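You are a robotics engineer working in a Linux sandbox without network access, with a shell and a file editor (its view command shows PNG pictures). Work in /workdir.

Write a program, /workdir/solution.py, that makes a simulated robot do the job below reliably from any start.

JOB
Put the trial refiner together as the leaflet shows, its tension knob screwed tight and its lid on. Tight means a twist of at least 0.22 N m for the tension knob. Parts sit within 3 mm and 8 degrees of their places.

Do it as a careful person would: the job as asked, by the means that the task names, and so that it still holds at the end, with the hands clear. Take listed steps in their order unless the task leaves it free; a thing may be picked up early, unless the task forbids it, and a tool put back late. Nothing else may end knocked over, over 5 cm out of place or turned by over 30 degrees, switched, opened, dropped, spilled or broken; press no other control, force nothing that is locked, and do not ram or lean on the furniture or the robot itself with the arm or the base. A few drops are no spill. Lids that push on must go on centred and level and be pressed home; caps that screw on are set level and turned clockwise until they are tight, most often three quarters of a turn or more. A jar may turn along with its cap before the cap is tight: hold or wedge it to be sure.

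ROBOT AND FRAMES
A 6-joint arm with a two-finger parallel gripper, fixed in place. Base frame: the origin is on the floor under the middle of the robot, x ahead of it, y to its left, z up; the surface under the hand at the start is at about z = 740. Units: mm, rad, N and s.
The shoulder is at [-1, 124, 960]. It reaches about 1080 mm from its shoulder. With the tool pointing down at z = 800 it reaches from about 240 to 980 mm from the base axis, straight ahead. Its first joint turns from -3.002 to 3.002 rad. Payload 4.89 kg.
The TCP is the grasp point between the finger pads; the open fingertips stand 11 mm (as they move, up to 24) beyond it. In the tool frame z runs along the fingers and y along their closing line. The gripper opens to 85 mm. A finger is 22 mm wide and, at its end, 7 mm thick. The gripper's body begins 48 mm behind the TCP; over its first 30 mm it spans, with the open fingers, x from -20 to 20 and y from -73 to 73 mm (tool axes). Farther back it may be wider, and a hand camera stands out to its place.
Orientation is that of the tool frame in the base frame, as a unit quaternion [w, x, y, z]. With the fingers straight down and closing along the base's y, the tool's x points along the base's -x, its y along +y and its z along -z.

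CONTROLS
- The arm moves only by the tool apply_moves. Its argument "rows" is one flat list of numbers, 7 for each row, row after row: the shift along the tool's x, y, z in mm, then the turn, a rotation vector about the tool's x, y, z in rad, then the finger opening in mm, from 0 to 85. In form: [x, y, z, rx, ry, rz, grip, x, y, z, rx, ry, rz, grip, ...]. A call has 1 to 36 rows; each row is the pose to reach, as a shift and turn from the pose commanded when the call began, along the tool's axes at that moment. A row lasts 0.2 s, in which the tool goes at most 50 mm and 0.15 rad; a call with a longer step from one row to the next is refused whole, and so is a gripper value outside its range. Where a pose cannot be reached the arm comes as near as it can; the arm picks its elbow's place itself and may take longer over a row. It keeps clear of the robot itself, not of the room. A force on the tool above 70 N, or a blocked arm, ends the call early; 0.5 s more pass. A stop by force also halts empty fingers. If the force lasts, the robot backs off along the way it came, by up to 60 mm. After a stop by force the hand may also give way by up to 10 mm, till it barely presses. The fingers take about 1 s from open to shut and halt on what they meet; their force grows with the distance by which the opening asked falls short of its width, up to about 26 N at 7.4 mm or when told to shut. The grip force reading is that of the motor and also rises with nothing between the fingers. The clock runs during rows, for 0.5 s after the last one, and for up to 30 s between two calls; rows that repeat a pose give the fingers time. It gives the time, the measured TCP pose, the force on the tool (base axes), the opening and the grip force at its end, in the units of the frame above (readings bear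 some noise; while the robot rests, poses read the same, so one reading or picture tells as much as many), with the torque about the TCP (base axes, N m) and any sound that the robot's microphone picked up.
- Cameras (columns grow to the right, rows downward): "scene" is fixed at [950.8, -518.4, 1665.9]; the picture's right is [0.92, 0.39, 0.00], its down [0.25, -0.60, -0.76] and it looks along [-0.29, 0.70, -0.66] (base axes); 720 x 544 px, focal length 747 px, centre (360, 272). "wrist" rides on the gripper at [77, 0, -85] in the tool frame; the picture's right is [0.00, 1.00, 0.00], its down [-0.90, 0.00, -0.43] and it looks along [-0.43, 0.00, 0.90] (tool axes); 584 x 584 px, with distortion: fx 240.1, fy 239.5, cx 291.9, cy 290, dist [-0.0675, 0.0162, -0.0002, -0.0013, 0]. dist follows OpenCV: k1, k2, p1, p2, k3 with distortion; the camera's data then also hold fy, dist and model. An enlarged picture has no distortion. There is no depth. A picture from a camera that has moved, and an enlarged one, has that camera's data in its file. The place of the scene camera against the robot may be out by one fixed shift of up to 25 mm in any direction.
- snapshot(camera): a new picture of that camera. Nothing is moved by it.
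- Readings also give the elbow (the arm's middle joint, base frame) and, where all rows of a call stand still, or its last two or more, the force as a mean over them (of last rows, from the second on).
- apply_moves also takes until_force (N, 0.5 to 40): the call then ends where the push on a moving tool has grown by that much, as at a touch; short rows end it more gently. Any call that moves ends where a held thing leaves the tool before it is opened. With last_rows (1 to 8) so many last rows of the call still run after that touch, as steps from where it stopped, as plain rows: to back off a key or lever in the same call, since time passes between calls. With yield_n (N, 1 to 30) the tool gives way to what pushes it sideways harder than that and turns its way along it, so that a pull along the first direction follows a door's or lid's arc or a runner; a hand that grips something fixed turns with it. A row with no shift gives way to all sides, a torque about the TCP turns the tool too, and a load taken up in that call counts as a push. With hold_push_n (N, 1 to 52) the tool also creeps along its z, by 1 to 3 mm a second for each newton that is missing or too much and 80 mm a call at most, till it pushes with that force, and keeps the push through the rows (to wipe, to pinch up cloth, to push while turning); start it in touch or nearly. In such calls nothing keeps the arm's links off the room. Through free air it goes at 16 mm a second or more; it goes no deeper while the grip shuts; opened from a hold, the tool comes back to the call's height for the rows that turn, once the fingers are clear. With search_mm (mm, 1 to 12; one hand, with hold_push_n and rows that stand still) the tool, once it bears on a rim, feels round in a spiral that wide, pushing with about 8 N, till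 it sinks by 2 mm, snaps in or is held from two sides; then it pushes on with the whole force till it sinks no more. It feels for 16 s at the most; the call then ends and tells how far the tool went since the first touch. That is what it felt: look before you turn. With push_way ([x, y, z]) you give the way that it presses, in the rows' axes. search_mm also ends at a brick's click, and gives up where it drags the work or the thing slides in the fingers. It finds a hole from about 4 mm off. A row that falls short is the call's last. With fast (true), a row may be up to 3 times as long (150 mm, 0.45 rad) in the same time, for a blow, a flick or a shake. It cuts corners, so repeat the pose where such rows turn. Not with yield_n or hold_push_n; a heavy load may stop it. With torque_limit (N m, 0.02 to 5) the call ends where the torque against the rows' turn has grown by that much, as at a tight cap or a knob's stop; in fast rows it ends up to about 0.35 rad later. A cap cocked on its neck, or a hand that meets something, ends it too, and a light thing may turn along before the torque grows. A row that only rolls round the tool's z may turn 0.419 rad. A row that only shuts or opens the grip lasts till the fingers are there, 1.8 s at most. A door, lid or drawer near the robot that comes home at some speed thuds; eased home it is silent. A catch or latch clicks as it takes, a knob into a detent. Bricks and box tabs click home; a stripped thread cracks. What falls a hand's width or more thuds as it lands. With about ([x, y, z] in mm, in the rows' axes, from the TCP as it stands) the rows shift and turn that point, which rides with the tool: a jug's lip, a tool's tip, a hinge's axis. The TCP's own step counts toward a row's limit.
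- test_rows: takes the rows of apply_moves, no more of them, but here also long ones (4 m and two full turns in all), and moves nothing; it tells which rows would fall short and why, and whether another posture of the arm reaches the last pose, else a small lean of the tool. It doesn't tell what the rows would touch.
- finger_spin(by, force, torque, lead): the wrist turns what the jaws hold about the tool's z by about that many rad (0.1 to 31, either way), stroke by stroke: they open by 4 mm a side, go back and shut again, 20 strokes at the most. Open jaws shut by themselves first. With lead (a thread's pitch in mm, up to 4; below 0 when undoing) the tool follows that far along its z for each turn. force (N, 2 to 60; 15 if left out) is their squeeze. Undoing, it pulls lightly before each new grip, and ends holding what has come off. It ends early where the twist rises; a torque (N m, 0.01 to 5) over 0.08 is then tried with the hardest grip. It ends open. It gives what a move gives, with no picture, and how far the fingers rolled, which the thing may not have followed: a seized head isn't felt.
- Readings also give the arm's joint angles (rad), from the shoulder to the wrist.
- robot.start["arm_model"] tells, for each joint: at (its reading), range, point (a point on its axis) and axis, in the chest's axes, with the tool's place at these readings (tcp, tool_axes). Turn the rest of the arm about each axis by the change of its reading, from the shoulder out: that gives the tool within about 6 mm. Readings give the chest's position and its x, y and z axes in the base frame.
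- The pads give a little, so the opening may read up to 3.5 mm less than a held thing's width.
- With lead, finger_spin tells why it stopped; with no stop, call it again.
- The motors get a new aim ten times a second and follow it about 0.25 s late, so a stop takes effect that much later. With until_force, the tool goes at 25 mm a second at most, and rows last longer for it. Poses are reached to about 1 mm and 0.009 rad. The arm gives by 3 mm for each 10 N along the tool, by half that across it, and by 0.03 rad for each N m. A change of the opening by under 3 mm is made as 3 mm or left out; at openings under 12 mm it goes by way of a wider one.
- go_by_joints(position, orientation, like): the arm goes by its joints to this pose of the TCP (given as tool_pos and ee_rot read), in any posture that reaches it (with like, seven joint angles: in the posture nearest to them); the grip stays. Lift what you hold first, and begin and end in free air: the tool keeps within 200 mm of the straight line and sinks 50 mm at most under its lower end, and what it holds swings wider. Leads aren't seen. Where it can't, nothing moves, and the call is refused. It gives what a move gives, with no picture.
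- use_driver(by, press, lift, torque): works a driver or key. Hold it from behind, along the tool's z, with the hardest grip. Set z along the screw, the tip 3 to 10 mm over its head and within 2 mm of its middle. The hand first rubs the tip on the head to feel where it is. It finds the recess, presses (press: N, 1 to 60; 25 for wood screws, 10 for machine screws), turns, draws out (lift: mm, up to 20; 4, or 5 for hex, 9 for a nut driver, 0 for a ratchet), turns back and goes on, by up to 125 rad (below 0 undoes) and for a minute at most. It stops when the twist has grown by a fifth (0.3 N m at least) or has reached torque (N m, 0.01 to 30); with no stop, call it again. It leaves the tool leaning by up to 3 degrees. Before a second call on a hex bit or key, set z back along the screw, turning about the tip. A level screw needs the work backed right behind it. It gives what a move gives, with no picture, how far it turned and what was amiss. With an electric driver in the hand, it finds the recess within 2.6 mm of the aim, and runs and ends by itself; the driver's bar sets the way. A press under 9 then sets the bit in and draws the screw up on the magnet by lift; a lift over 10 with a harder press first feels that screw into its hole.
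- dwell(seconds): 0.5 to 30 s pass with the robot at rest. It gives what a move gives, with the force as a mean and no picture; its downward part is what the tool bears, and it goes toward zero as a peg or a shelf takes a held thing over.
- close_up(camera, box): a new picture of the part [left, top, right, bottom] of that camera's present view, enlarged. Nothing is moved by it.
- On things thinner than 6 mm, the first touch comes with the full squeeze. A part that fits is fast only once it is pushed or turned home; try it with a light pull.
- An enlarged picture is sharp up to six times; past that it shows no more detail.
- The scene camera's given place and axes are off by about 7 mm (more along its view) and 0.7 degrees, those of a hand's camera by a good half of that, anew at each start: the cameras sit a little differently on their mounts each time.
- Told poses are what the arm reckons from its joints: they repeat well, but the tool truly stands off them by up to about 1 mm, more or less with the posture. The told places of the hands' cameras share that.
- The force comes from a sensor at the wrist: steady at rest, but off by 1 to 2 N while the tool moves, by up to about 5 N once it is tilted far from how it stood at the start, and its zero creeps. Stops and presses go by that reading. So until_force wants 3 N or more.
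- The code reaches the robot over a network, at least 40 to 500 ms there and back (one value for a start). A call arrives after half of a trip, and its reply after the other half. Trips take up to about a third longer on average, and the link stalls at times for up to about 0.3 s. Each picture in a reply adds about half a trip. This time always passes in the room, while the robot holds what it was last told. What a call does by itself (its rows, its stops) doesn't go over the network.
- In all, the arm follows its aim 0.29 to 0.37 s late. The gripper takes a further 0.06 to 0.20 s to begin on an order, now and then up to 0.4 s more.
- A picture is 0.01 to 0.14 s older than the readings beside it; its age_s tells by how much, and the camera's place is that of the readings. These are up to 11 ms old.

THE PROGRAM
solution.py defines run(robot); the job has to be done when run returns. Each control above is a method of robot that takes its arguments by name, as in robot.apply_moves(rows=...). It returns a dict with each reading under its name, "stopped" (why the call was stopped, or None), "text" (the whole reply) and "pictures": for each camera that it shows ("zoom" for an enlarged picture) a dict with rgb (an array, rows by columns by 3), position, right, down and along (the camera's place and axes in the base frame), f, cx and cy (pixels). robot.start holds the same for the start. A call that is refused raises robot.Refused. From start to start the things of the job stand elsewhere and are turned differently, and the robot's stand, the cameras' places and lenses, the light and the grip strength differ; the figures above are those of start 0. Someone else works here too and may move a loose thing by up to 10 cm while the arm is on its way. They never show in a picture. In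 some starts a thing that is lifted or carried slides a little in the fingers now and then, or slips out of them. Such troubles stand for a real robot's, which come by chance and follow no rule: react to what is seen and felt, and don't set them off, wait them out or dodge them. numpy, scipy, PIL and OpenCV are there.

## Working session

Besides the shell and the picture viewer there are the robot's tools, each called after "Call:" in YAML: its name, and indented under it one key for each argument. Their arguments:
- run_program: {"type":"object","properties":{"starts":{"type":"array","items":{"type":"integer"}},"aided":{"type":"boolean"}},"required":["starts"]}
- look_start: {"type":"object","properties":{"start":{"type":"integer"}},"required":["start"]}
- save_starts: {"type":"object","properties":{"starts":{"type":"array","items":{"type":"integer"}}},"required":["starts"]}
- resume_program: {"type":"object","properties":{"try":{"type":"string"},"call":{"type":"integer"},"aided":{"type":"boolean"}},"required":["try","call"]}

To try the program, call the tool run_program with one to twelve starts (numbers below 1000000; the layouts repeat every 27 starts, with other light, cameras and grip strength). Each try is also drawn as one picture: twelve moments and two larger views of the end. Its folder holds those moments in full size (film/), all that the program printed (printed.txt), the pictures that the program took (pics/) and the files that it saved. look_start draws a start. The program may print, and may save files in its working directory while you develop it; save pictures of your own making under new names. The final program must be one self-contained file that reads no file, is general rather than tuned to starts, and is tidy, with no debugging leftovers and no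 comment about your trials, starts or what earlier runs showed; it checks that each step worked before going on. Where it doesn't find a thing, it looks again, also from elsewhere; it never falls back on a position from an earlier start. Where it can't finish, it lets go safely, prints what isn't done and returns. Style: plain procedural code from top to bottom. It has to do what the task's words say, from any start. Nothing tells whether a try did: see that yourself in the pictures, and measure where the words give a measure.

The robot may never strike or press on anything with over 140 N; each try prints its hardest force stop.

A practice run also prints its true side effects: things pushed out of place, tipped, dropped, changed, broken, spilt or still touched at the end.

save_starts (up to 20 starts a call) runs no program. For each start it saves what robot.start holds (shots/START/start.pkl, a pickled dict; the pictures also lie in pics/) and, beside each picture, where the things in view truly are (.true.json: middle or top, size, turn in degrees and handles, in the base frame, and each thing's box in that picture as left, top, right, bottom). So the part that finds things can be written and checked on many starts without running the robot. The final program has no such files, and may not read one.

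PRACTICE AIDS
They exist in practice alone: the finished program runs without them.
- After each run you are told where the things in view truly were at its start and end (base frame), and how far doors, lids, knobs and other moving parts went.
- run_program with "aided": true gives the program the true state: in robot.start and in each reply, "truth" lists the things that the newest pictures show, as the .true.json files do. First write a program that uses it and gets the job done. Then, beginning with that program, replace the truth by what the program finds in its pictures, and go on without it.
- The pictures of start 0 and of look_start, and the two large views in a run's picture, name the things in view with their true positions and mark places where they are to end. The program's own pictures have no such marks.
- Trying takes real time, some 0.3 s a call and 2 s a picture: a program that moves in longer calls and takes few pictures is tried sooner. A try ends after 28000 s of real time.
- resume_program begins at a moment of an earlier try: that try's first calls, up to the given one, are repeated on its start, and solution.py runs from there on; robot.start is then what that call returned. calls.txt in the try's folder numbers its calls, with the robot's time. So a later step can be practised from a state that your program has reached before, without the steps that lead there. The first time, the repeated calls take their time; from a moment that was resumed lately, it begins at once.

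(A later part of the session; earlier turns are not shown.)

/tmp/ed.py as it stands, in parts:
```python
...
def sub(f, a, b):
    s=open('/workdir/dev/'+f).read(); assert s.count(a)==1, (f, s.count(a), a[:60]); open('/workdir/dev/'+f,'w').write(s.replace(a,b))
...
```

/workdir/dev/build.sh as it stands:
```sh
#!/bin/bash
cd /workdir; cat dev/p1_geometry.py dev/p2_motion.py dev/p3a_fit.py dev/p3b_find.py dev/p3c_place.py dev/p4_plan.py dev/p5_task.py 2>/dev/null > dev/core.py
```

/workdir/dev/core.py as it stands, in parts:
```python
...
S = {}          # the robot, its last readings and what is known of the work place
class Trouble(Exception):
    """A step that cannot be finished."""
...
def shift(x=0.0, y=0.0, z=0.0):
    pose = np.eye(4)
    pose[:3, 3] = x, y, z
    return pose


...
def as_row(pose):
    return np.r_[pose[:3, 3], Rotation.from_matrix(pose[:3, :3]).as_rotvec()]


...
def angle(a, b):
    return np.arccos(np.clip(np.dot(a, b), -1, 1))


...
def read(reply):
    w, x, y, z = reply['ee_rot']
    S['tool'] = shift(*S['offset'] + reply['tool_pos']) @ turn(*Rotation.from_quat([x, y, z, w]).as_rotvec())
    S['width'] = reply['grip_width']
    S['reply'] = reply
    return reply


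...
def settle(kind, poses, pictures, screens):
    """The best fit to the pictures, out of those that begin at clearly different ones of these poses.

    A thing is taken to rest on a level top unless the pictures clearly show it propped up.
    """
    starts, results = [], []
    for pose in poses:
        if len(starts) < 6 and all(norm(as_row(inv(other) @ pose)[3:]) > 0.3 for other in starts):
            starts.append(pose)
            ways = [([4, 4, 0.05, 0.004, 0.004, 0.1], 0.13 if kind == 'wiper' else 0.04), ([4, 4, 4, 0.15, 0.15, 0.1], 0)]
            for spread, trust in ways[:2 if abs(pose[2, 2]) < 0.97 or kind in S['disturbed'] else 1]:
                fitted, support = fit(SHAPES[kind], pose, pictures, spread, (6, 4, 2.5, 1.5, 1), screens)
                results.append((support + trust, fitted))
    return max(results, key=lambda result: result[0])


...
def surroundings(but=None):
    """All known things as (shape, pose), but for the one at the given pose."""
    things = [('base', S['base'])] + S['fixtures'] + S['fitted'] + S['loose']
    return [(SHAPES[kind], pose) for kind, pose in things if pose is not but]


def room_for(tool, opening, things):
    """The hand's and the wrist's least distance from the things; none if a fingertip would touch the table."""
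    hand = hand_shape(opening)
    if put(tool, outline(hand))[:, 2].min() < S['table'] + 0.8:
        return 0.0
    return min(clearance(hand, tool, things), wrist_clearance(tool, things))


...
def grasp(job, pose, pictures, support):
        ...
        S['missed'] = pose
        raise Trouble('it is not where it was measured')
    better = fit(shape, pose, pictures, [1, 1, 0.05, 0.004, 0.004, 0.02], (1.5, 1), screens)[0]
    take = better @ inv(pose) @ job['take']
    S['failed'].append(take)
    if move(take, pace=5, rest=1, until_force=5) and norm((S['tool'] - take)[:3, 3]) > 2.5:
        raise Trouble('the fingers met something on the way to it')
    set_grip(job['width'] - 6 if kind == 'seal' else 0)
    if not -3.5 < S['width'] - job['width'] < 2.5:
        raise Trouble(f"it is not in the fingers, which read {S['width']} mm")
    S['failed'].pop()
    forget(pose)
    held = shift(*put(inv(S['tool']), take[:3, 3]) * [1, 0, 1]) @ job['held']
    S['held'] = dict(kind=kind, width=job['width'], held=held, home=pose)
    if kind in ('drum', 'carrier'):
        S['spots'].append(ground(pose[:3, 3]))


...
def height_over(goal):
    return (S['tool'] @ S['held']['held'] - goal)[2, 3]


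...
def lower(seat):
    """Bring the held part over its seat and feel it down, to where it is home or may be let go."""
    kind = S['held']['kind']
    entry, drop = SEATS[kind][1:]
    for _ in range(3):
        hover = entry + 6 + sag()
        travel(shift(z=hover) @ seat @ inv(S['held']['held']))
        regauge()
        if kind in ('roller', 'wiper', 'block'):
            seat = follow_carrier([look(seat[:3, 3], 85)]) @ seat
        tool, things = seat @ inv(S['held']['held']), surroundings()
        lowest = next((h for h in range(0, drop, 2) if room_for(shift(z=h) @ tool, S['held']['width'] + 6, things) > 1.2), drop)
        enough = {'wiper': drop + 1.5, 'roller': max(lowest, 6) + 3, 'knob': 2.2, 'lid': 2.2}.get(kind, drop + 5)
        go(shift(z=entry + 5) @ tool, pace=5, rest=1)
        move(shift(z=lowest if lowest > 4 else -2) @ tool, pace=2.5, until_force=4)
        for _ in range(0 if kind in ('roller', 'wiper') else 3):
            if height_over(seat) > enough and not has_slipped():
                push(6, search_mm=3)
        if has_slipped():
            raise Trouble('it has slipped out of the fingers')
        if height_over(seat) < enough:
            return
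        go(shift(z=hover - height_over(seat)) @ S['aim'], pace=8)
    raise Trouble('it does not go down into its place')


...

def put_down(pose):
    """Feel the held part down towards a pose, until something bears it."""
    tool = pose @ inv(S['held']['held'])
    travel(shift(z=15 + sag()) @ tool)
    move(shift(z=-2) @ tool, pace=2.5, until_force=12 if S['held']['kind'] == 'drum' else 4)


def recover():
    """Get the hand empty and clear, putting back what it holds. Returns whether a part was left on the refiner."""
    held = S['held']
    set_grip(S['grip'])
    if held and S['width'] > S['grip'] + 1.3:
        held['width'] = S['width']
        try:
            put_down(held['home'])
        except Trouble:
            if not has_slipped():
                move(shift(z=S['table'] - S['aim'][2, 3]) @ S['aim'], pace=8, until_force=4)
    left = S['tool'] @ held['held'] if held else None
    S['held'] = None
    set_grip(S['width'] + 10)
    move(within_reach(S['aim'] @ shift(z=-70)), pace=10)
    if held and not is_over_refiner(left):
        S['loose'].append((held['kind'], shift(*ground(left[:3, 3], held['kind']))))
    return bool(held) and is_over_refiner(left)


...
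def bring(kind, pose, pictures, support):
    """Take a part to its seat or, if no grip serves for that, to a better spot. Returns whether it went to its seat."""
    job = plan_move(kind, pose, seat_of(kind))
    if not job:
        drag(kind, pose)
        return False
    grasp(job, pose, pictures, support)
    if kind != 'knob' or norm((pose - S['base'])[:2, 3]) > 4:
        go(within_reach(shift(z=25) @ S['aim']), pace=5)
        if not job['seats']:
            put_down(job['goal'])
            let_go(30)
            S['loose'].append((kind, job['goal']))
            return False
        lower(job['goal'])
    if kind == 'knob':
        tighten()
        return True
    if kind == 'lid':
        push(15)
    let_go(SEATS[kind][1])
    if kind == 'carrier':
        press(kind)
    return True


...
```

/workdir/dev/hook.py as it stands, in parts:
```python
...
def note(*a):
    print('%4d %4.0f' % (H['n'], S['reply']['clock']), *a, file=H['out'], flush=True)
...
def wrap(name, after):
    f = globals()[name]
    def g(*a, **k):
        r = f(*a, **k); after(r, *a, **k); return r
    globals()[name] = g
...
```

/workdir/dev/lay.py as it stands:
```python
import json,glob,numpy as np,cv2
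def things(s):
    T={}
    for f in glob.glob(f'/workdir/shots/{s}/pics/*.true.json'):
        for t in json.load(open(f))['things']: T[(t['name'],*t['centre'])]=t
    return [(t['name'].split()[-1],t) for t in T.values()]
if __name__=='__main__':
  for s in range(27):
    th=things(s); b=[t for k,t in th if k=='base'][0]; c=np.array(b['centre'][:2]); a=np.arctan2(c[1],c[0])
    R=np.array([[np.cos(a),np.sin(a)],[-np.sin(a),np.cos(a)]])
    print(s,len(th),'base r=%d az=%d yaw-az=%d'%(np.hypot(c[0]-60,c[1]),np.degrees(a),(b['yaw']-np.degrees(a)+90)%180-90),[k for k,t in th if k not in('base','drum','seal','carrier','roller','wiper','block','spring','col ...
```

```bash
cd /workdir; cat dev/p3c_place.py dev/p4_plan.py; cat dev/hook.py dev/hook_drop.py dev/mk.sh dev/mkres.py; cat /tmp/ed.py
```

```text
def shown(picture, look, points):
    """How much the picture looks like a material at points; nothing outside it."""
    spots = pixels(picture, points).astype(np.float32)
    return cv2.remap(look, spots, None, cv2.INTER_LINEAR)


def red_patches(picture):
    """The middles of a picture's large red patches, taken to lie at the height of the base, the largest first."""
    _, _, stats, middles = cv2.connectedComponentsWithStats(
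        cv2.morphologyEx((materials(picture)['red'] > 0.5).astype(np.uint8), cv2.MORPH_CLOSE, np.ones((7, 7))))
    places = [on_level(picture, middles[k], S['table'] + 50) for k in 1 + np.argsort(-stats[1:, 4]) if stats[k, 4] > 500]
    return [place for place in places if 400 < norm((place - SHOULDER)[:2]) < 1000][:2]


def vent_contrast(pose, pictures):
    """How strongly the stripes of the vents show on the faces across the pose's x."""
    best = 0.0
    for picture in pictures:
        eye = put(inv(pose), picture['pose'][:3, 3])
        if abs(eye[0]) > 135:
            stripes = np.array([[[100 * np.sign(eye[0]), 7.1 * k, z] for z in range(-48, -27, 3)] for k in range(-9, 10)])
            red = shown(picture, tints(picture)[1][..., 0], put(pose, stripes)).mean(1)
            best = max(best, np.median((red[:-1:2] + red[2::2]) / 2 - red[1::2]))
    return best


def shows_notches(pose, pictures):
    """Whether the upper face of a lying carrier is the one with the notches for the rollers' axles."""
    points = put(pose, [[x * s, y, 7.5] for x in (18.5, 22.5, 67.6) for s in (-1, 1) for y in (-5.9, 5.9)])
    return np.hstack([nearest_edges(picture, points, 0 * points + 3 * pose[:3, 0], 1.5)[2] for picture in pictures]).mean() > 0.5


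def leaflet_in(pictures):
    """The leaflet's pose: paper inside the lower part of its border, and table outside."""
    x, y = np.linspace(-200, 200, 24), np.linspace(-155, -30, 8)
    border = np.vstack([np.c_[x, 0 * x - 163], np.c_[0 * y - 210, y], np.c_[0 * y + 210, y]])
    inward = np.repeat([[0, 1], [1, 0], [-1, 0]], [24, 8, 8], 0)
    standing = shift(z=133) @ turn(z=-QUARTER) @ turn(x=np.radians(54))
    best = shift(*S['base'][:2, 3], S['table']) @ turn(z=heading(S['base'][:, 3])) @ shift(x=330)
    for step, count, swing in ((16, 16, 0.07), (5, 5, 0.02), (2, 4, 0.007)):
        steps = np.arange(-count, count + 1)
        moves = np.array([[a, b, 0] for a in step * steps for b in step * steps])
        scores = []
        for yaw in swing * steps[np.abs(steps) < 9]:
            score = 0
            for side in (1, -1):
                probes = put(turn(z=yaw) @ standing, np.c_[border + side * (step + 1) * inward, 0 * border[:, 0]])
                score += side * sum(shown(picture, blur(materials(picture)['paper'] - materials(picture)['wood'], step / 4),
                                          put(best, moves[:, None] + probes)).mean(1) for picture in pictures)
            scores.append((score.max(), best @ shift(*moves[score.argmax()]) @ turn(z=yaw)))
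        score, best = max(scores, key=lambda entry: entry[0])
    return score, best @ standing


# ---------------------------------------------------------------- choosing grips

# Ways to take each part: the point between the pads, the closing line's turn from the part's y, the width there,
# how far the fingertips reach past the point, and the tool's leans about the closing line, the best ones first.
GRIPS = {
    'drum': [((0, 91.9, 0), 0, 4, (14,), (0,))],
    'seal': [((0, 0, 0), 0, 30, (2, 0.5), (0, 12, 24, 36))],
    'carrier': [((0, 0, 5.5), 0, 24, (3.5,), (0, 10)), ((-35, 0, 0), 0, 78, (0, -3), (35, 45, 135, 145))],
    'roller': [((0, 0, 0), 0, 60, (3,), (90, 105, 120, 135))],
    'wiper': [((0, 0, 20), 0, 37, (4, 2, 0, -2), (36, 45, 55, 66, 81, 96, 111, 126))],
    'block': [((0, 0, 0), 0, 24, (4, 1), (0, 15, 30, 45)), ((0, 0, 0), 90, 50, (4, 1, -2), (0, 15, 33, 45))],
    'spring': [((0, 0, 4), 0, 17, (5,), (0, 15, 30, 45))],
    'collar': [((0, 0, 0), 0, 26, (2.5, 0.5), (0, 12, 24, 36))],
    'knob': [((0, 0, 7), 90, 33, (5,), (0, 15, 30, 45)), ((0, 0, 7), 0, 36, (5,), (35, 45, 55)),
             ((0, 0, -9), 0, 18, (3,), (125, 135, 145))],
    'lid': [((0, 0, 7), 0, 54, (7, 4), (0, 12, 24, 36))],
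}

# For each part: its middle's height over the platter when seated, the height over that at which it first
# meets the rest, and the greatest one from which it may be let go to slide home.
SEATS = {
    'drum': (38, 112, 2), 'seal': (25, 90, 23), 'carrier': (37, 84, 2), 'roller': (40, 72, 12), 'wiper': (38, 40, 26),
    'block': (53, 66, 4), 'spring': (73, 52, 4), 'collar': (90, 26, 4), 'knob': (116, 10, 0), 'lid': (84, 51, 0),
}


@lru_cache
def symmetries(kind):
    """The turns that leave a part looking the same."""
    step = {'roller': 10, 'knob': 60, 'carrier': 180, 'wiper': 180, 'block': 180}.get(kind, 15)
    spins = [turn(z=np.radians(spin)) for spin in range(0, 360, step)]
    return spins + [turn(x=np.pi) @ spin for spin in spins if kind in ('seal', 'roller', 'block', 'spring', 'collar')]


def grips(kind):
    """A list of (cost, tool pose in the part's frame, width), the cheapest first."""
    found = []
    for rank, (pinch, yaw, width, depths, leans) in enumerate(GRIPS[kind]):
        for lean in leans:
            for side in (0, 5, -5, 8, -8) if lean else (0,):
                for shallow, depth in enumerate(depths):
                    pose = (shift(*pinch) @ turn(z=np.radians(yaw)) @ turn(y=-np.radians(lean)) @ DOWN
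                            @ shift(side, 0, depth - fingertip(width)))
                    cost = rank + (lean - leans[0]) / 12 + side ** 2 / 60 + shallow
                    for tool in (pose, pose @ turn(z=np.pi)):
                        hides_blade = kind == 'wiper' and lean < 70 and tool[2, 0] > 0
                        found.append((cost + 2 * hides_blade, tool, width))
    return sorted(found, key=lambda grip: grip[0])


def surroundings(but=None):
    """All known things as (shape, pose), but for the one at the given pose."""
    things = [('base', S['base'])] + S['fixtures'] + S['fitted'] + S['loose']
    return [(SHAPES[kind], pose) for kind, pose in things if pose is not but]


def room_for(tool, opening, things):
    """The hand's and the wrist's least distance from the things; none if a fingertip would touch the table."""
    hand = hand_shape(opening)
    if put(tool, outline(hand))[:, 2].min() < S['table'] + 0.8:
        return 0.0
    return min(clearance(hand, tool, things), wrist_clearance(tool, things))


def cheapest(tools, openings, lift, things, limit):
    """The cheapest of these tool poses that is clear of the things and in reach, also lifted, as (cost, pose)."""
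    best = limit, None
    tools = [tool for tool in tools if tool[2, 2] < -0.5
             and all(reachable(pose) for pose in (tool, shift(z=lift) @ tool, tool @ shift(z=-40)))]
    costs = [0.25 * roll_of(tool) ** 2 + 6 * abs(tool[2, 1])
             + 4 * sum(norm(as_row(inv(failed) @ tool) / [20, 20, 20, 0.4, 0.4, 0.4]) < 1 for failed in S['failed'])
             for tool in tools]
    for k in np.argsort(costs):
        if costs[k] >= best[0]:
            break
        room = min(room_for(tools[k], opening, things) for opening in openings)
        if room > 0.8:
            room = min(room, room_for(tools[k] @ shift(z=-25), openings[0], things))
            cost = costs[k] + 0.6 * max(0, 6 - room)
            best = (cost, tools[k]) if room > 0.8 and cost < best[0] else best
    return best


def plan(kind, pose, goals, entry, drop, askew=(0,)):
    """The best grip for bringing a part from its pose to one of the goals, or None.

    With askew the pads may meet the part at these slants, which the squeeze takes out.
    """
    things, best, limit = surroundings(pose), None, 30
    for cost, grip, width in grips(kind):
        if cost >= limit:
            break
        if kind == 'knob' and entry == SEATS[kind][1] and grip[2, 2] > -0.999:
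            continue
        openings = min(85, width + {'drum': 20, 'knob': 15}.get(kind, 10)), width
        tips = shift(z=fingertip(width))
        tools = [pose @ same @ grip @ tips @ turn(x=slant) @ inv(tips) for same in symmetries(kind) for slant in askew]
        first, take = cheapest(tools, openings, 20, things, limit - cost)
        if take is None:
            continue
        tools = [shift(z=drop) @ goal @ same @ grip for goal in goals for same in symmetries(kind)]
        second, give = cheapest(tools, (width + 6, width), entry - drop + 10, things, limit - cost - first)
        if give is not None:
            limit = cost + first + second
            best = dict(kind=kind, take=take, opening=openings[0], width=width, held=inv(grip), cost=limit,
                        goal=shift(z=-drop) @ give @ inv(grip))
    return best


def plan_move(kind, pose, seat):
    """A plan to seat a part or, where no grip serves, to lay it on a free spot from where one does.

    A part that is upside down is first laid on its side.
    """
    direct = plan(kind, pose, [seat], *SEATS[kind][1:])
    if direct:
        return dict(direct, seats=True)
    things = surroundings(pose)
    need = [tube(max(45, radius(SHAPES[kind]) - 15), 0, 1, 40)]
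    spots = [spot for spot in S['spots'] if clearance(need, shift(*spot), things) > 20]
    places = [shift(*spot) @ turn(z=heading(SHOULDER - spot) + yaw) for yaw in np.radians([0, 40, -40, 80, -80]) for spot in spots]
    usual, *others = resting(kind, 360)
    goals = list(islice((place @ usual for place in places if plan(kind, place @ usual, [seat], *SEATS[kind][1:])), 4))
    relay = plan(kind, pose, goals, 20, 1) or plan(kind, pose, goals, 20, 1, (0.13, -0.13))
    if others and not relay:
        halfway = islice((place @ others[0] for place in places if plan(kind, place @ others[0], goals, 20, 1)), 4)
        relay = plan(kind, pose, list(halfway), 20, 1)
    return relay and dict(relay, seats=False)


def plan_drag(kind, pose, seat):
    """A tool pose with the shut fingertips on a part's top, and a level move after which a grip serves; or None."""
    things, points = surroundings(), put(pose, outline(SHAPES[kind]))
    top = points[points[:, 2] > points[:, 2].max() - 1.5].mean(0)
    ways = [turn(z=way) for way in np.arange(16) * np.pi / 8]
    tools = [shift(*top) @ way @ turn(y=lean) @ DOWN @ shift(-11 * np.sign(lean), 0, -fingertip(0))
             for way in ways for lean in (0, 0.25, -0.25, 0.5, -0.5)]

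    def merit(move):
        end = top + move
        room = min(distance(shape, put(inv(place), end + [0, 0, 30])) for shape, place in things)
        return min(room, 90) - 0.2 * min(norm(end - spot) for spot in [SHOULDER] + S['spots'])

    def has_way(move):
        return all(clearance(SHAPES[kind], shift(*share * move + [0, 0, 2]) @ pose, things) > 0 for share in (0.25, 0.5, 0.75, 1))

    moves = sorted(filter(has_way, [length * way[:3, 0] for length in (30, 70) for way in ways]), key=merit, reverse=True)
    for move in moves[:6]:
        clear = [tool for tool in tools if all(room_for(shift(*share * move) @ tool, 0, things) > 3 for share in (1, 0.5))]
        tool = cheapest(clear, (0,), 40, things, 30)[1]
        if tool is not None and reachable(shift(*move) @ tool) and plan_move(kind, shift(*move) @ pose, seat):
            return tool, move
    return None


# ---- dev only
import pickle, time, traceback
np.set_printoptions(precision=1, suppress=True, linewidth=200)
H = dict(truth=[], pics=[], states=[], out=open('log.txt', 'w'), t0=time.time(), n=0)
def note(*a):
    print('%4d %4.0f' % (H['n'], S['reply']['clock']), *a, file=H['out'], flush=True)
def tru(kind, p):
    c = [t for t in H['truth'] if t['name'].split()[-1] == kind]
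    if not c: return '-'
    t = min(c, key=lambda t: norm(np.array(t['centre']) - p[:3, 3]))
    ax = 2 if kind in ('wiper', 'roller') and abs(p[2, 2]) < .7 else 0
    per = {'carrier': 180, 'block': 180, 'knob': 60, 'wiper': 180, 'roller': 180, 'base': 180}.get(kind, 1e-3)
    dy = (np.degrees(heading(p[:, ax])) - t['yaw'] + 30 * (kind == 'knob') + per / 2) % per - per / 2
    return 'err %s dyaw %.0f tilt %.0f/%d' % (p[:3, 3] - t['centre'], dy, np.degrees(np.arccos(np.clip(p[2, 2], -1, 1))), t['tilt'])
class Spy:
    def __init__(self, r): self.r = r; self.start = r.start; self.Refused = r.Refused
    def __getattr__(self, name):
        def call(**k):
            H['n'] += 1
            r = getattr(self.r, name)(**k)
            if r.get('pictures') and r.get('truth'): H['truth'] = r['truth']
            if r.get('stopped'): note('   stop', name, r['stopped'].split('; the comm')[0].replace('the force on the tool changed by as much as was asked', 'guard')[:150], r['tool_pos'], r['ft_force'], r['grip_width'])
            for l in r['text'].split('\n'):
                if 'sound' in l or 'heard' in l or 'short' in l or 'search' in l or 'felt' in l: note('   text', l[:160])
            return r
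        return call
def wrap(name, after):
    f = globals()[name]
    def g(*a, **k):
        r = f(*a, **k); after(r, *a, **k); return r
    globals()[name] = g
def keep(r, *a):
    import sys
    st = [f.name for f in traceback.extract_stack() if f.name not in ('g', 'keep', 'view', 'run', 'fit_part', 'close_views')]
    H['pics'].append(dict({k: v for k, v in r.items() if k not in ('rgb', 'tone', 'looks')}, truth=H['truth'], label=st[-1], n=H['n'], tool=S['tool'], width=S['width'],
                          state=pickle.dumps({k: v for k, v in S.items() if k not in ('robot', 'reply')})))
wrap('look', keep)
wrap('measure_base', lambda r: note('base', tru('base', S['base']), 'mount', as_row(S['mount'])[:3], np.degrees(as_row(S['mount'])[3:])))
wrap('feel_platter', lambda r: note('felt %.1f' % (r - S['base'][2, 3]), 'mount', as_row(S['mount'])[:3]))
wrap('survey', lambda r, *a: note('survey', *['%s(%d,%d)' % (k, *p[:2, 3]) for k, p in S['fixtures'] + S['loose']]))
wrap('measure', lambda r, k, g: note(k, 'measured', r and '%.2f %s moved %d' % (r[2], tru(k, r[0]), norm((r[0] - g)[:2, 3]))))
wrap('plan_move', lambda r, k, *a: note('  plan', r and 'seats=%d cost %.1f lean %.0f' % (r['seats'], r['cost'], np.degrees(np.arccos(-r['take'][2, 2])))))
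wrap('grasp', lambda r, *a: note('  picked', S['width']))
_regauge = regauge
def regauge():
    before = S['held']['held']; _regauge(); d = S['held']['held']
    note('  in hand', (d - before)[:3, 3], np.degrees(as_row(d @ inv(before))[3:]), tru(S['held']['kind'], S['tool'] @ d))
wrap('follow_carrier', lambda r, g: note('  follow %.1f' % np.degrees(heading((inv(S['base']) @ fitted('carrier')[0])[:, 0])), tru('carrier', fitted('carrier')[0]), *['%s %d' % (t['name'][-7:], t['yaw']) for t in H['truth'] if len(S['fitted']) > 10 and t['name'][-4:] in ('knob', 'rier', 'base')]))
wrap('twist_home', lambda r: note('  twist %.2f' % r))
wrap('is_seated', lambda r, k, l: r or note('NOT SEATED', k))
wrap('press', lambda r, k: note('  pressed', k))
wrap('lower', lambda r, g, *a, **k: note('  lowered to %.1f' % height_over(g)))
wrap('put_down', lambda r, g: note('  put down at %.1f' % height_over(g)))
wrap('push', lambda r, *a, **k: note('  pushed %.1f' % (S['tool'][2, 3] - S['base'][2, 3]), k, S['reply']['ft_force']))
wrap('measure_on_refiner', lambda r, k, s, *a: note('  seen', k, *(['%.2f' % r[2], (r[0] - s)[:3, 3], np.degrees(as_row(inv(s) @ r[0])[3:])] if r else ['NONE']), '| seat', tru(k, s)))
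_recover = recover
def recover(*a):
    note('TROUBLE', traceback.format_exc().strip().split('\n')[-1][:200]); return _recover(*a)
_run = run
def run(robot):
    try: _run(Spy(robot))
    except Exception: note(traceback.format_exc()); print(traceback.format_exc()[-300:])
    finally:
        note('end; real %.0f s, cpu %.0f s' % (time.time() - H['t0'], time.process_time())); pickle.dump(H['pics'], open('pics.pkl', 'wb'))
wrap('plan_drag', lambda r, k, *a: note('  drag plan', k, r and (r[0][:3, 2], r[1])))

import random
_lower = lower
def lower(seat):
    kind = S['held']['kind']
    if 'drops' not in H:
        H['rng'] = R = random.Random(int(abs(S['base'][0, 3]) * 1000))
        H['drops'] = R.sample(['knob', 'spring', 'block'], 2) + R.sample(['seal', 'collar', 'wiper', 'roller', 'carrier', 'lid', 'drum'], 2)
        note('DROPS', H['drops'])
    if kind in H['drops']:
        H['drops'].remove(kind)
        goal = shift(z=SEATS[kind][1] + 16) @ seat @ inv(S['held']['held'])
        start = within_reach(shift(z=goal[2, 3] - S['aim'][2, 3]) @ S['aim'])
        far = 150 + radius(SHAPES[kind])
        shares = [s for s in np.linspace(0, .9, 10) if s == 0 or norm((between(start, goal, s) @ S['held']['held'] - seat)[:2, 3]) > far]
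        travel(shift(x=36, z=-50) @ goal if kind == 'seal' else between(start, goal, H['rng'].choice(shares)))
        g = S['grip']; set_grip(S['width'] + 12); set_grip(g)
        raise Trouble('FORCED DROP')
    _lower(seat)
_measure = measure
def measure(kind, guess):
    r = _measure(kind, guess)
    if not r: note('   truth', [(t['centre'], t['tilt']) for t in H['truth'] if t['name'].endswith(kind)], 'guess', guess[:3, 3])
    return r
_bring = bring
def bring(kind, pose, pictures, support):
    if 'drags' not in H:
        H['drags'] = random.Random(int(abs(S['base'][1, 3]) * 1000)).sample(['wiper', 'block', 'collar', 'seal', 'roller', 'spring', 'knob'], 2)
    if kind in H['drags'] and not is_over_refiner(pose):
        H['drags'].remove(kind); note('FORCED DRAG', kind); drag(kind, pose); return False
    return _bring(kind, pose, pictures, support)
#!/bin/bash
cd /workdir; dev/build.sh; cat dev/core.py dev/hook.py > solution.py; python3 -m pyflakes dev/core.py 2>/dev/null; python3 -c "import ast;ast.parse(open('solution.py').read())"; wc -l dev/core.py
# mkres.py RUN N 'code': solution.py that restores the state of the last picture up to call N and runs code
import sys,pickle,base64,subprocess
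run,n,code=sys.argv[1],int(sys.argv[2]),sys.argv[3]
subprocess.run('/workdir/dev/build.sh')
p=[p for p in pickle.load(open('/workdir/runs/%s/pics.pkl'%run,'rb')) if p['n']<=n][-1]; print(p['n'],p['label'])
body='\n'.join('    '+l for l in code.split('\n'))
open('/workdir/solution.py','w').write(open('/workdir/dev/core.py').read()+'''
import pickle, base64
def run(robot):
    S.update(twist=0.0, disturbed=set(), missed=np.eye(4)); S.update(pickle.loads(base64.b64decode(%r)), robot=robot); H['n'] = %d
    robot.start['pictures']['wrist'] = dict(f=240.1, cx=291.9, cy=290., dist=[-0.0675]) | robot.start['pictures'].get('wrist', {})
    read(robot.start)
%s
'''%(base64.b64encode(p['state']),n,body)+open('/workdir/dev/hook.py').read())
import re
def sub(f, a, b):
    s=open('/workdir/dev/'+f).read(); assert s.count(a)==1, (f, s.count(a), a[:60]); open('/workdir/dev/'+f,'w').write(s.replace(a,b))
def between(f, a, b, new):
    s=open('/workdir/dev/'+f).read(); i=s.index(a); j=s.index(b,i) if b else len(s); open('/workdir/dev/'+f,'w').write(s[:i]+new+s[j:])
```

```bash
cd /workdir; python3 - <<'E'
import glob,re,collections
d=collections.defaultdict(list)
for f in sorted(glob.glob('runs/0[2-3]*/log.txt')):
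    kind=None
    for l in open(f):
        m=re.search(r'(\w+) measured',l) 
        if m: kind=m.group(1)
        m=re.search(r'picked ([\d.]+)',l)
        if m and kind: d[kind].append(float(m.group(1)))
import numpy as np
for k,v in d.items():
    c=collections.Counter(np.round(np.array(v)*2)/2)
    print(k,len(v),sorted((float(a),b) for a,b in c.items()))
E
cat dev/t27.py; ls runs | tail -30; cat runs/036*/log.txt | head -60
```

```text
drum 56 [(2.5, 1), (3.0, 17), (3.5, 10), (4.0, 28)]
seal 56 [(27.5, 9), (28.0, 3), (28.5, 3), (29.0, 12), (29.5, 15), (30.0, 14)]
carrier 59 [(24.0, 37), (24.5, 19), (25.0, 1), (78.0, 2)]
roller 123 [(59.5, 27), (60.0, 87), (60.5, 8), (62.5, 1)]
wiper 131 [(36.5, 51), (37.0, 61), (37.5, 13), (38.0, 6)]
block 55 [(24.0, 54), (50.0, 1)]
spring 48 [(16.5, 10), (17.0, 12), (17.5, 14), (18.0, 12)]
collar 45 [(24.0, 16), (24.5, 1), (25.0, 3), (25.5, 17), (26.0, 8)]
knob 55 [(32.0, 49), (32.5, 2), (33.5, 1), (36.5, 3)]
lid 34 [(52.0, 5), (52.5, 2), (53.0, 8), (53.5, 5), (54.0, 14)]
from rp import *
import core,re,os
# replay measure() on saved pairs of pictures: t27.py RUNGLOB [all]
for run in sorted(glob.glob('/workdir/runs/'+sys.argv[1])):
    name=os.path.basename(run); P=load(name); seen=set()
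    for l in open(run+'/log.txt'):
        m=re.match(r' *(\d+) +\d+ (\w+) measured ([\d.]+) err \[(.*?)\].*tilt (\d+)/(\d+)',l)
        if not m: continue
        n,kind=int(m[1]),m[2]; ps=[p for p in P if p['n']<=n and p['label']=='measure'][-2:]
        st=pickle.loads(ps[0]['state'])
        if kind not in st['disturbed'] and len(sys.argv)<3: continue
        b=use(ps[1]); a=use(ps[0]); c=on_level(b,np.array(b['rgb'].shape[:2])/2,750)
        t=truth(b,kind,c)
        key=(kind,tuple(t['centre']))
        if key in seen: continue
        seen.add(key)
        ca=on_level(a,np.array(a['rgb'].shape[:2])/2,745)
        guess=min([x for k,x in S['loose'] if k==kind],key=lambda x:norm(x[:3,3]-ca))
        it=iter([a,b]*3); core.view=lambda *a: next(it); t0=time.time()
        r=measure(kind,guess)
        print(name[4:],n,kind,'was',m[3],np.array(m[4].split(),float),m[5]+'/'+m[6],'now',r and '%.2f %s %.0f'%(r[2],r[0][:3,3]-t['centre'],np.degrees(angle(r[0][:3,2],[0,0,1]))),'%.0fs'%(time.time()-t0),flush=True)
029_start151
029_start152
029_start153
029_start156
029_start157
029_start159
029_start160
030_start145
031_start141
032_start163
032_start164
032_start165
032_start166
032_start167
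032_start169
032_start170
032_start171
032_start174
032_start175
033_start163
033_start164
033_start167
033_start169
033_start170
033_start171
033_start174
033_start175
034_start174
035_start174
036_start175
 209  556 roller measured 0.73 err [0.2 0.5 1. ] dyaw -7 tilt 21/71 moved 69
 209  556   plan None
 209  556   plan seats=0 cost 5.0 lean 27
 209  556   drag plan roller (array([ 0.,  0., -1.]), array([ 49.5, -49.5,   0. ]))
 212  592    stop apply_moves stopped in row 12: guard [794.7, 501.9, 812.8] [-0.3, -0.3, -0.2] 0.0
 213  601   pushed 1.1 {} [-2.2, 2.5, 4.1]
 219  612 roller measured 0.46 err [ 3.  -2.8 -1. ] dyaw 54 tilt 19/72 moved 0
 219  612   plan seats=1 cost 8.7 lean 49
 224  632   picked 62.4
 230  644   in hand [ 2.  -0.   1.3] [ 0. 25.  0.] err [-1.5 -0.3  0.8] dyaw 14 tilt 115/140
 231  644   follow 0.0 err [-0.2  0.  -1. ] dyaw -0 tilt 0/0
 233  648    stop apply_moves stopped in row 22: guard [641.7, 484.8, 898.1] [-0.9, 1.0, 0.1] 62.4
 236  656   in hand [0. 0. 0.] [-0. -0.  0.] err [-1.5 -1.1  0.8] dyaw 12 tilt 90/148
 237  656   follow -0.6 err [-0.5 -0.3 -1. ] dyaw 0 tilt 0/0
 239  660    stop apply_moves stopped in row 20: guard [641.4, 484.1, 898.7] [-0.9, 0.6, -0.3] 62.0
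 242  668   in hand [0. 0. 0.] [-0. -0.  0.] err [-1.5 -0.3  0.8] dyaw 11 tilt 90/148
 243  668   follow -0.8 err [-0.6 -0.5 -1. ] dyaw -0 tilt 0/0
 245  671    stop apply_moves stopped in row 20: guard [640.6, 483.7, 898.5] [-0.8, 0.5, -0.1] 62.0
 246  678 TROUBLE <run_path>.Trouble: it does not go down into its place
 252  694    stop apply_moves stopped in row 12: the arm was blocked (hand on something outside) [571.2, 323.4, 953.5] [-1.5, -3.6, 2.0] 62.0
 253  708    text heard: thud
 254  710    stop apply_moves stopped in row 6: the arm was blocked (hand on something outside) [573.9, 304.4, 938.0] [-1.7, -4.1, 4.7] 72.4
 274  747 survey leaflet(824,709) board(802,327) lid(485,717) wiper(261,454) wiper(755,316) collar(826,51) roller(723,401) block(990,283) knob(152,771) spring(348,751)
 278  766 roller measured 0.80 err [-1.1  0.2  0.9] dyaw -4 tilt 19/104 moved 1
 278  766   plan seats=1 cost 5.0 lean 56
 284  788   picked 59.6
 290  800   in hand [0. 0. 0.] [-0. -0.  0.] err [ 0.3 -1.4 -0.2] dyaw -0 tilt 90/138
 291  800   follow -1.4 err [ 0.6 -0.8 -1. ] dyaw 0 tilt 0/0
 293  809   lowered to 11.6
 301  826   seen roller 0.80 [-0.2 -1.6  1.4] [-0.1 -0.8  0.1] | seat err [-0.4  1.8 -1. ] dyaw 0 tilt 90/139
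 301  826 end; real 1093 s, cpu 81 s
```

```bash
cd /workdir; cp dev/core.py dev/core_v5b.py; (timeout 250 python3 dev/t27.py '036*' all; true) 2>&1 | tail; python3 - <<'E'
exec(open('/tmp/ed.py').read())
sub('p3b_find.py',"""    starts, results = [], []
    for pose in poses:
        if len(starts) < 6 and all(norm(as_row(inv(other) @ pose)[3:]) > 0.3 for other in starts):
""","""    starts, results = [], []
    for pose in poses:
        gaps = [angle(pose[:3, 2], other[:3, 2]) if kind == 'roller' else norm(as_row(inv(other) @ pose)[3:]) for other in starts]
        if len(starts) < 6 and min(gaps, default=1) > 0.3:
""")
sub('p5_task.py',"-3.5 < S['width'] - job['width'] < 2.5","-3.5 < S['width'] - job['width'] < 1.7")
sub('p5_task.py',"held=held, home=pose)","held=held, taken_at=take)")
sub('p5_task.py','''def put_down(pose):
    """Feel the held part down towards a pose, until something bears it."""
    tool = pose @ inv(S['held']['held'])
''','''def put_down(tool):
    """Feel the held part down towards a tool pose, until something bears it."""
''')
sub('p5_task.py',"put_down(held['home'])","put_down(held['taken_at'])")
sub('p5_task.py',"put_down(job['goal'])","put_down(job['goal'] @ inv(S['held']['held']))")
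sub('p5_task.py',"""        tool, things = seat @ inv(S['held']['held']), surroundings()
""","""        tool, things = seat @ inv(S['held']['held']), surroundings()
        if tool[2, 2] > -0.4 or room_for(shift(z=entry + 5) @ tool, S['held']['width'], things) <= 0:
            raise Trouble('it has turned in the fingers')
""")
s=open('/workdir/dev/hook.py').read()
s=s.replace("""wrap('put_down', lambda r, g: note('  put down at %.1f' % height_over(g)))""","""wrap('put_down', lambda r, g: note('  put down at %.1f' % (S['tool'] - g)[2, 3]))""")
open('/workdir/dev/hook.py','w').write(s)
E
dev/build.sh; timeout 250 python3 dev/t27.py '036*' all
```

```text
start175 209 roller was 0.73 [0.2 0.5 1. ] 21/71 now 0.73 [0.22 0.53 1.  ] 21 6s
start175 219 roller was 0.46 [ 3.  -2.8 -1. ] 19/72 now 0.46 [ 2.99 -2.79 -0.99] 19 5s
start175 278 roller was 0.80 [-1.1  0.2  0.9] 19/104 now 0.80 [-1.07  0.16  0.9 ] 19 6s
start175 209 roller was 0.73 [0.2 0.5 1. ] 21/71 now 0.73 [0.22 0.53 1.  ] 21 6s
start175 219 roller was 0.46 [ 3.  -2.8 -1. ] 19/72 now 0.66 [-0.49 -0.54  0.11] 21 5s
start175 278 roller was 0.80 [-1.1  0.2  0.9] 19/104 now 0.80 [-0.81 -0.01 -0.03] 19 6s
```

```bash
cd /workdir; cat dev/t11.py; python3 - <<'E'
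import ast,re
src=open('/workdir/dev/core.py').read(); t=ast.parse(src)
names=[n.name for n in t.body if isinstance(n,(ast.FunctionDef,ast.ClassDef))]+[x.id for n in t.body if isinstance(n,ast.Assign) for x in n.targets if isinstance(x,ast.Name)]
used={}
for n in ast.walk(t):
    if isinstance(n,ast.Name) and isinstance(n.ctx,ast.Load): used[n.id]=used.get(n.id,0)+1
print('unused',[n for n in names if n not in used])
for f in t.body:
    if isinstance(f,ast.FunctionDef):
        st={n.id for n in ast.walk(f) if isinstance(n,ast.Name) and isinstance(n.ctx,ast.Store)}|{a.arg for a in f.args.args}
        ld={n.id for n in ast.walk(f) if isinstance(n,ast.Name) and isinstance(n.ctx,ast.Load)}
        if st-ld-{'_'}: print(f.name,st-ld-{'_'})
print(sorted(set(re.findall(r"S\['(\w+)'\]",src))))
print(max(len(l) for l in src.split('\n')), sum(len(l)>130 for l in src.split('\n')))
E
```

```text
from t3 import *
import lay,sys
S['table']=740; S['failed']=[]; S['disturbed']=set()
ORDER=['drum','seal','carrier','roller','roller','wiper','wiper','block','spring','collar','knob','lid']
def world(s):
    th=lay.things(s)
    for run in data.runs():
        if int(run.split('start')[1])%27==s: th=pickle.load(open(run+'/log.pkl','rb'))[1]; th=[(k[0],t) for k,t in th]
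    return th
for s in map(int,sys.argv[1:]) if sys.argv[1:] else range(27):
    th=world(s); S['base']=B=true_pose('base',[t for k,t in th if k=='base'][0]); S['fitted']=[]
    S['fixtures']=[(k,true_pose(k,t) if k=='board' else shift(*t['centre'])@turn(z=np.radians(t['yaw']))@turn(x=np.radians(54))) for k,t in th if k in('board','leaflet')]
    S['loose']=[(k,true_pose(k,t)) for k,t in th if k in ORDER]; S['spots']=[]; out=[]; t0=time.time()
    for i,k in enumerate(ORDER):
        sg=1 if ORDER[i-1]!=k else -1
        seat=B@shift(45*sg*(k=='roller'),59.3*sg*(k=='wiper'),SEATS[k][0])@turn(y=QUARTER*(k=='roller'))
        c=[p for kk,p in S['loose'] if kk==k]
        if c:
            p=c[0]; pl=plan_move(k,p,seat); S['loose']=[x for x in S['loose'] if x[1] is not p]
            if k in('drum','carrier'): S['spots'].append(np.r_[p[:2,3],740])
            if not pl: out.append('%s FAIL r=%d ax-az=%d tilt%d'%(k.upper(),norm((p[:3,3]-SHOULDER)[:2]),np.degrees(heading(p[:,2 if k in('roller','wiper') else 0])-heading(p[:3,3]-SHOULDER)),np.degrees(np.arccos(p[2,2]))))
            elif not pl['seats'] or pl['cost']>4.5 or pl['take'][2,2]>-.99 and k!='wiper': out.append('%s%s c%.1f l%d'%(k,'' if pl['seats'] else '*',pl['cost'],np.degrees(np.arccos(-pl['take'][2,2]))))
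        else: out.append('('+k+')')
        S['fitted'].append((k,seat))
    print(s,'%.0fs'%(time.time()-t0),' | '.join(out),flush=True)
unused []
['aim', 'base', 'carrier', 'disturbed', 'doubts', 'failed', 'fitted', 'fixtures', 'grip', 'held', 'loose', 'missed', 'mount', 'offset', 'reply', 'robot', 'spots', 'table', 'tool', 'twist', 'width', 'wood']
136 5
```

```bash
cd /workdir/dev; sed -e "s/^            if not pl: out.append/            if pl and pl['seats']: rm=room_for(shift(z=SEATS[k][1]+5)@pl['goal']@inv(pl['held']),pl['width'],surroundings()); rm<8 and out.append('ROOM %s %.1f'%(k,rm))\n            if not pl: out.append/" t11.py > t11b.py; (timeout 500 python3 t11b.py $(seq 0 13) > /tmp/a.txt 2>&1 &  timeout 500 python3 t11b.py $(seq 14 26) > /tmp/b.txt 2>&1; wait); cat /tmp/a.txt /tmp/b.txt | cut -c1-200
```

```text
0 15s wiper c4.9 l45 | wiper* c8.1 l30 | block c7.1 l15 | knob* c1.1 l35
1 37s wiper c6.5 l45 | wiper* c3.9 l0
2 13s wiper* c8.2 l30
3 8s wiper c6.6 l26
4 18s wiper c8.6 l25 | wiper* c6.3 l14
5 20s wiper c5.2 l45 | wiper* c11.9 l11 | knob* c1.0 l34
6 13s wiper* c3.8 l0 | block c2.6 l15 | (spring) | (knob)
7 8s roller c10.9 l48 | roller c5.5 l30 | wiper c5.1 l45 | wiper c4.8 l45 | collar c2.0 l12
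8 6s wiper c4.6 l36
9 15s roller c5.3 l10 | wiper c5.2 l45 | wiper* c4.0 l0 | (spring) | knob* c1.0 l35 | lid c2.0 l23
10 7s wiper c4.5 l45 | wiper c5.6 l25
11 6s wiper c4.9 l45 | wiper c5.2 l25
12 17s roller c4.9 l15 | wiper c8.9 l35 | wiper* c6.5 l36
13 6s roller c3.9 l10 | block c5.8 l45
14 8s roller c6.4 l41 | knob* c1.1 l35
15 9s roller c5.3 l29 | wiper c5.1 l45
16 18s wiper* c6.4 l14
17 18s wiper* c6.4 l14 | wiper c6.4 l36
18 8s wiper c4.5 l45 | knob* c1.1 l35
19 15s seal c2.4 l12 | wiper c7.1 l49 | wiper* c6.4 l14
20 15s seal c2.4 l11 | roller c4.4 l20 | wiper* c4.2 l0 | wiper c8.5 l25
21 16s wiper* c5.5 l0 | wiper c5.2 l45
22 12s roller c7.2 l24 | wiper c8.5 l35 | wiper c5.0 l45
23 13s wiper* c11.3 l12
24 7s 
25 14s roller c3.5 l9 | wiper* c3.8 l0 | wiper c5.2 l44 | block c2.6 l15 | lid c2.0 l23
26 8s wiper c8.9 l47 | wiper c5.4 l35
```

```bash
cd /workdir; dev/mk.sh; cp dev/core.py dev/core_v6.py
```

```text
1419 dev/core.py
```

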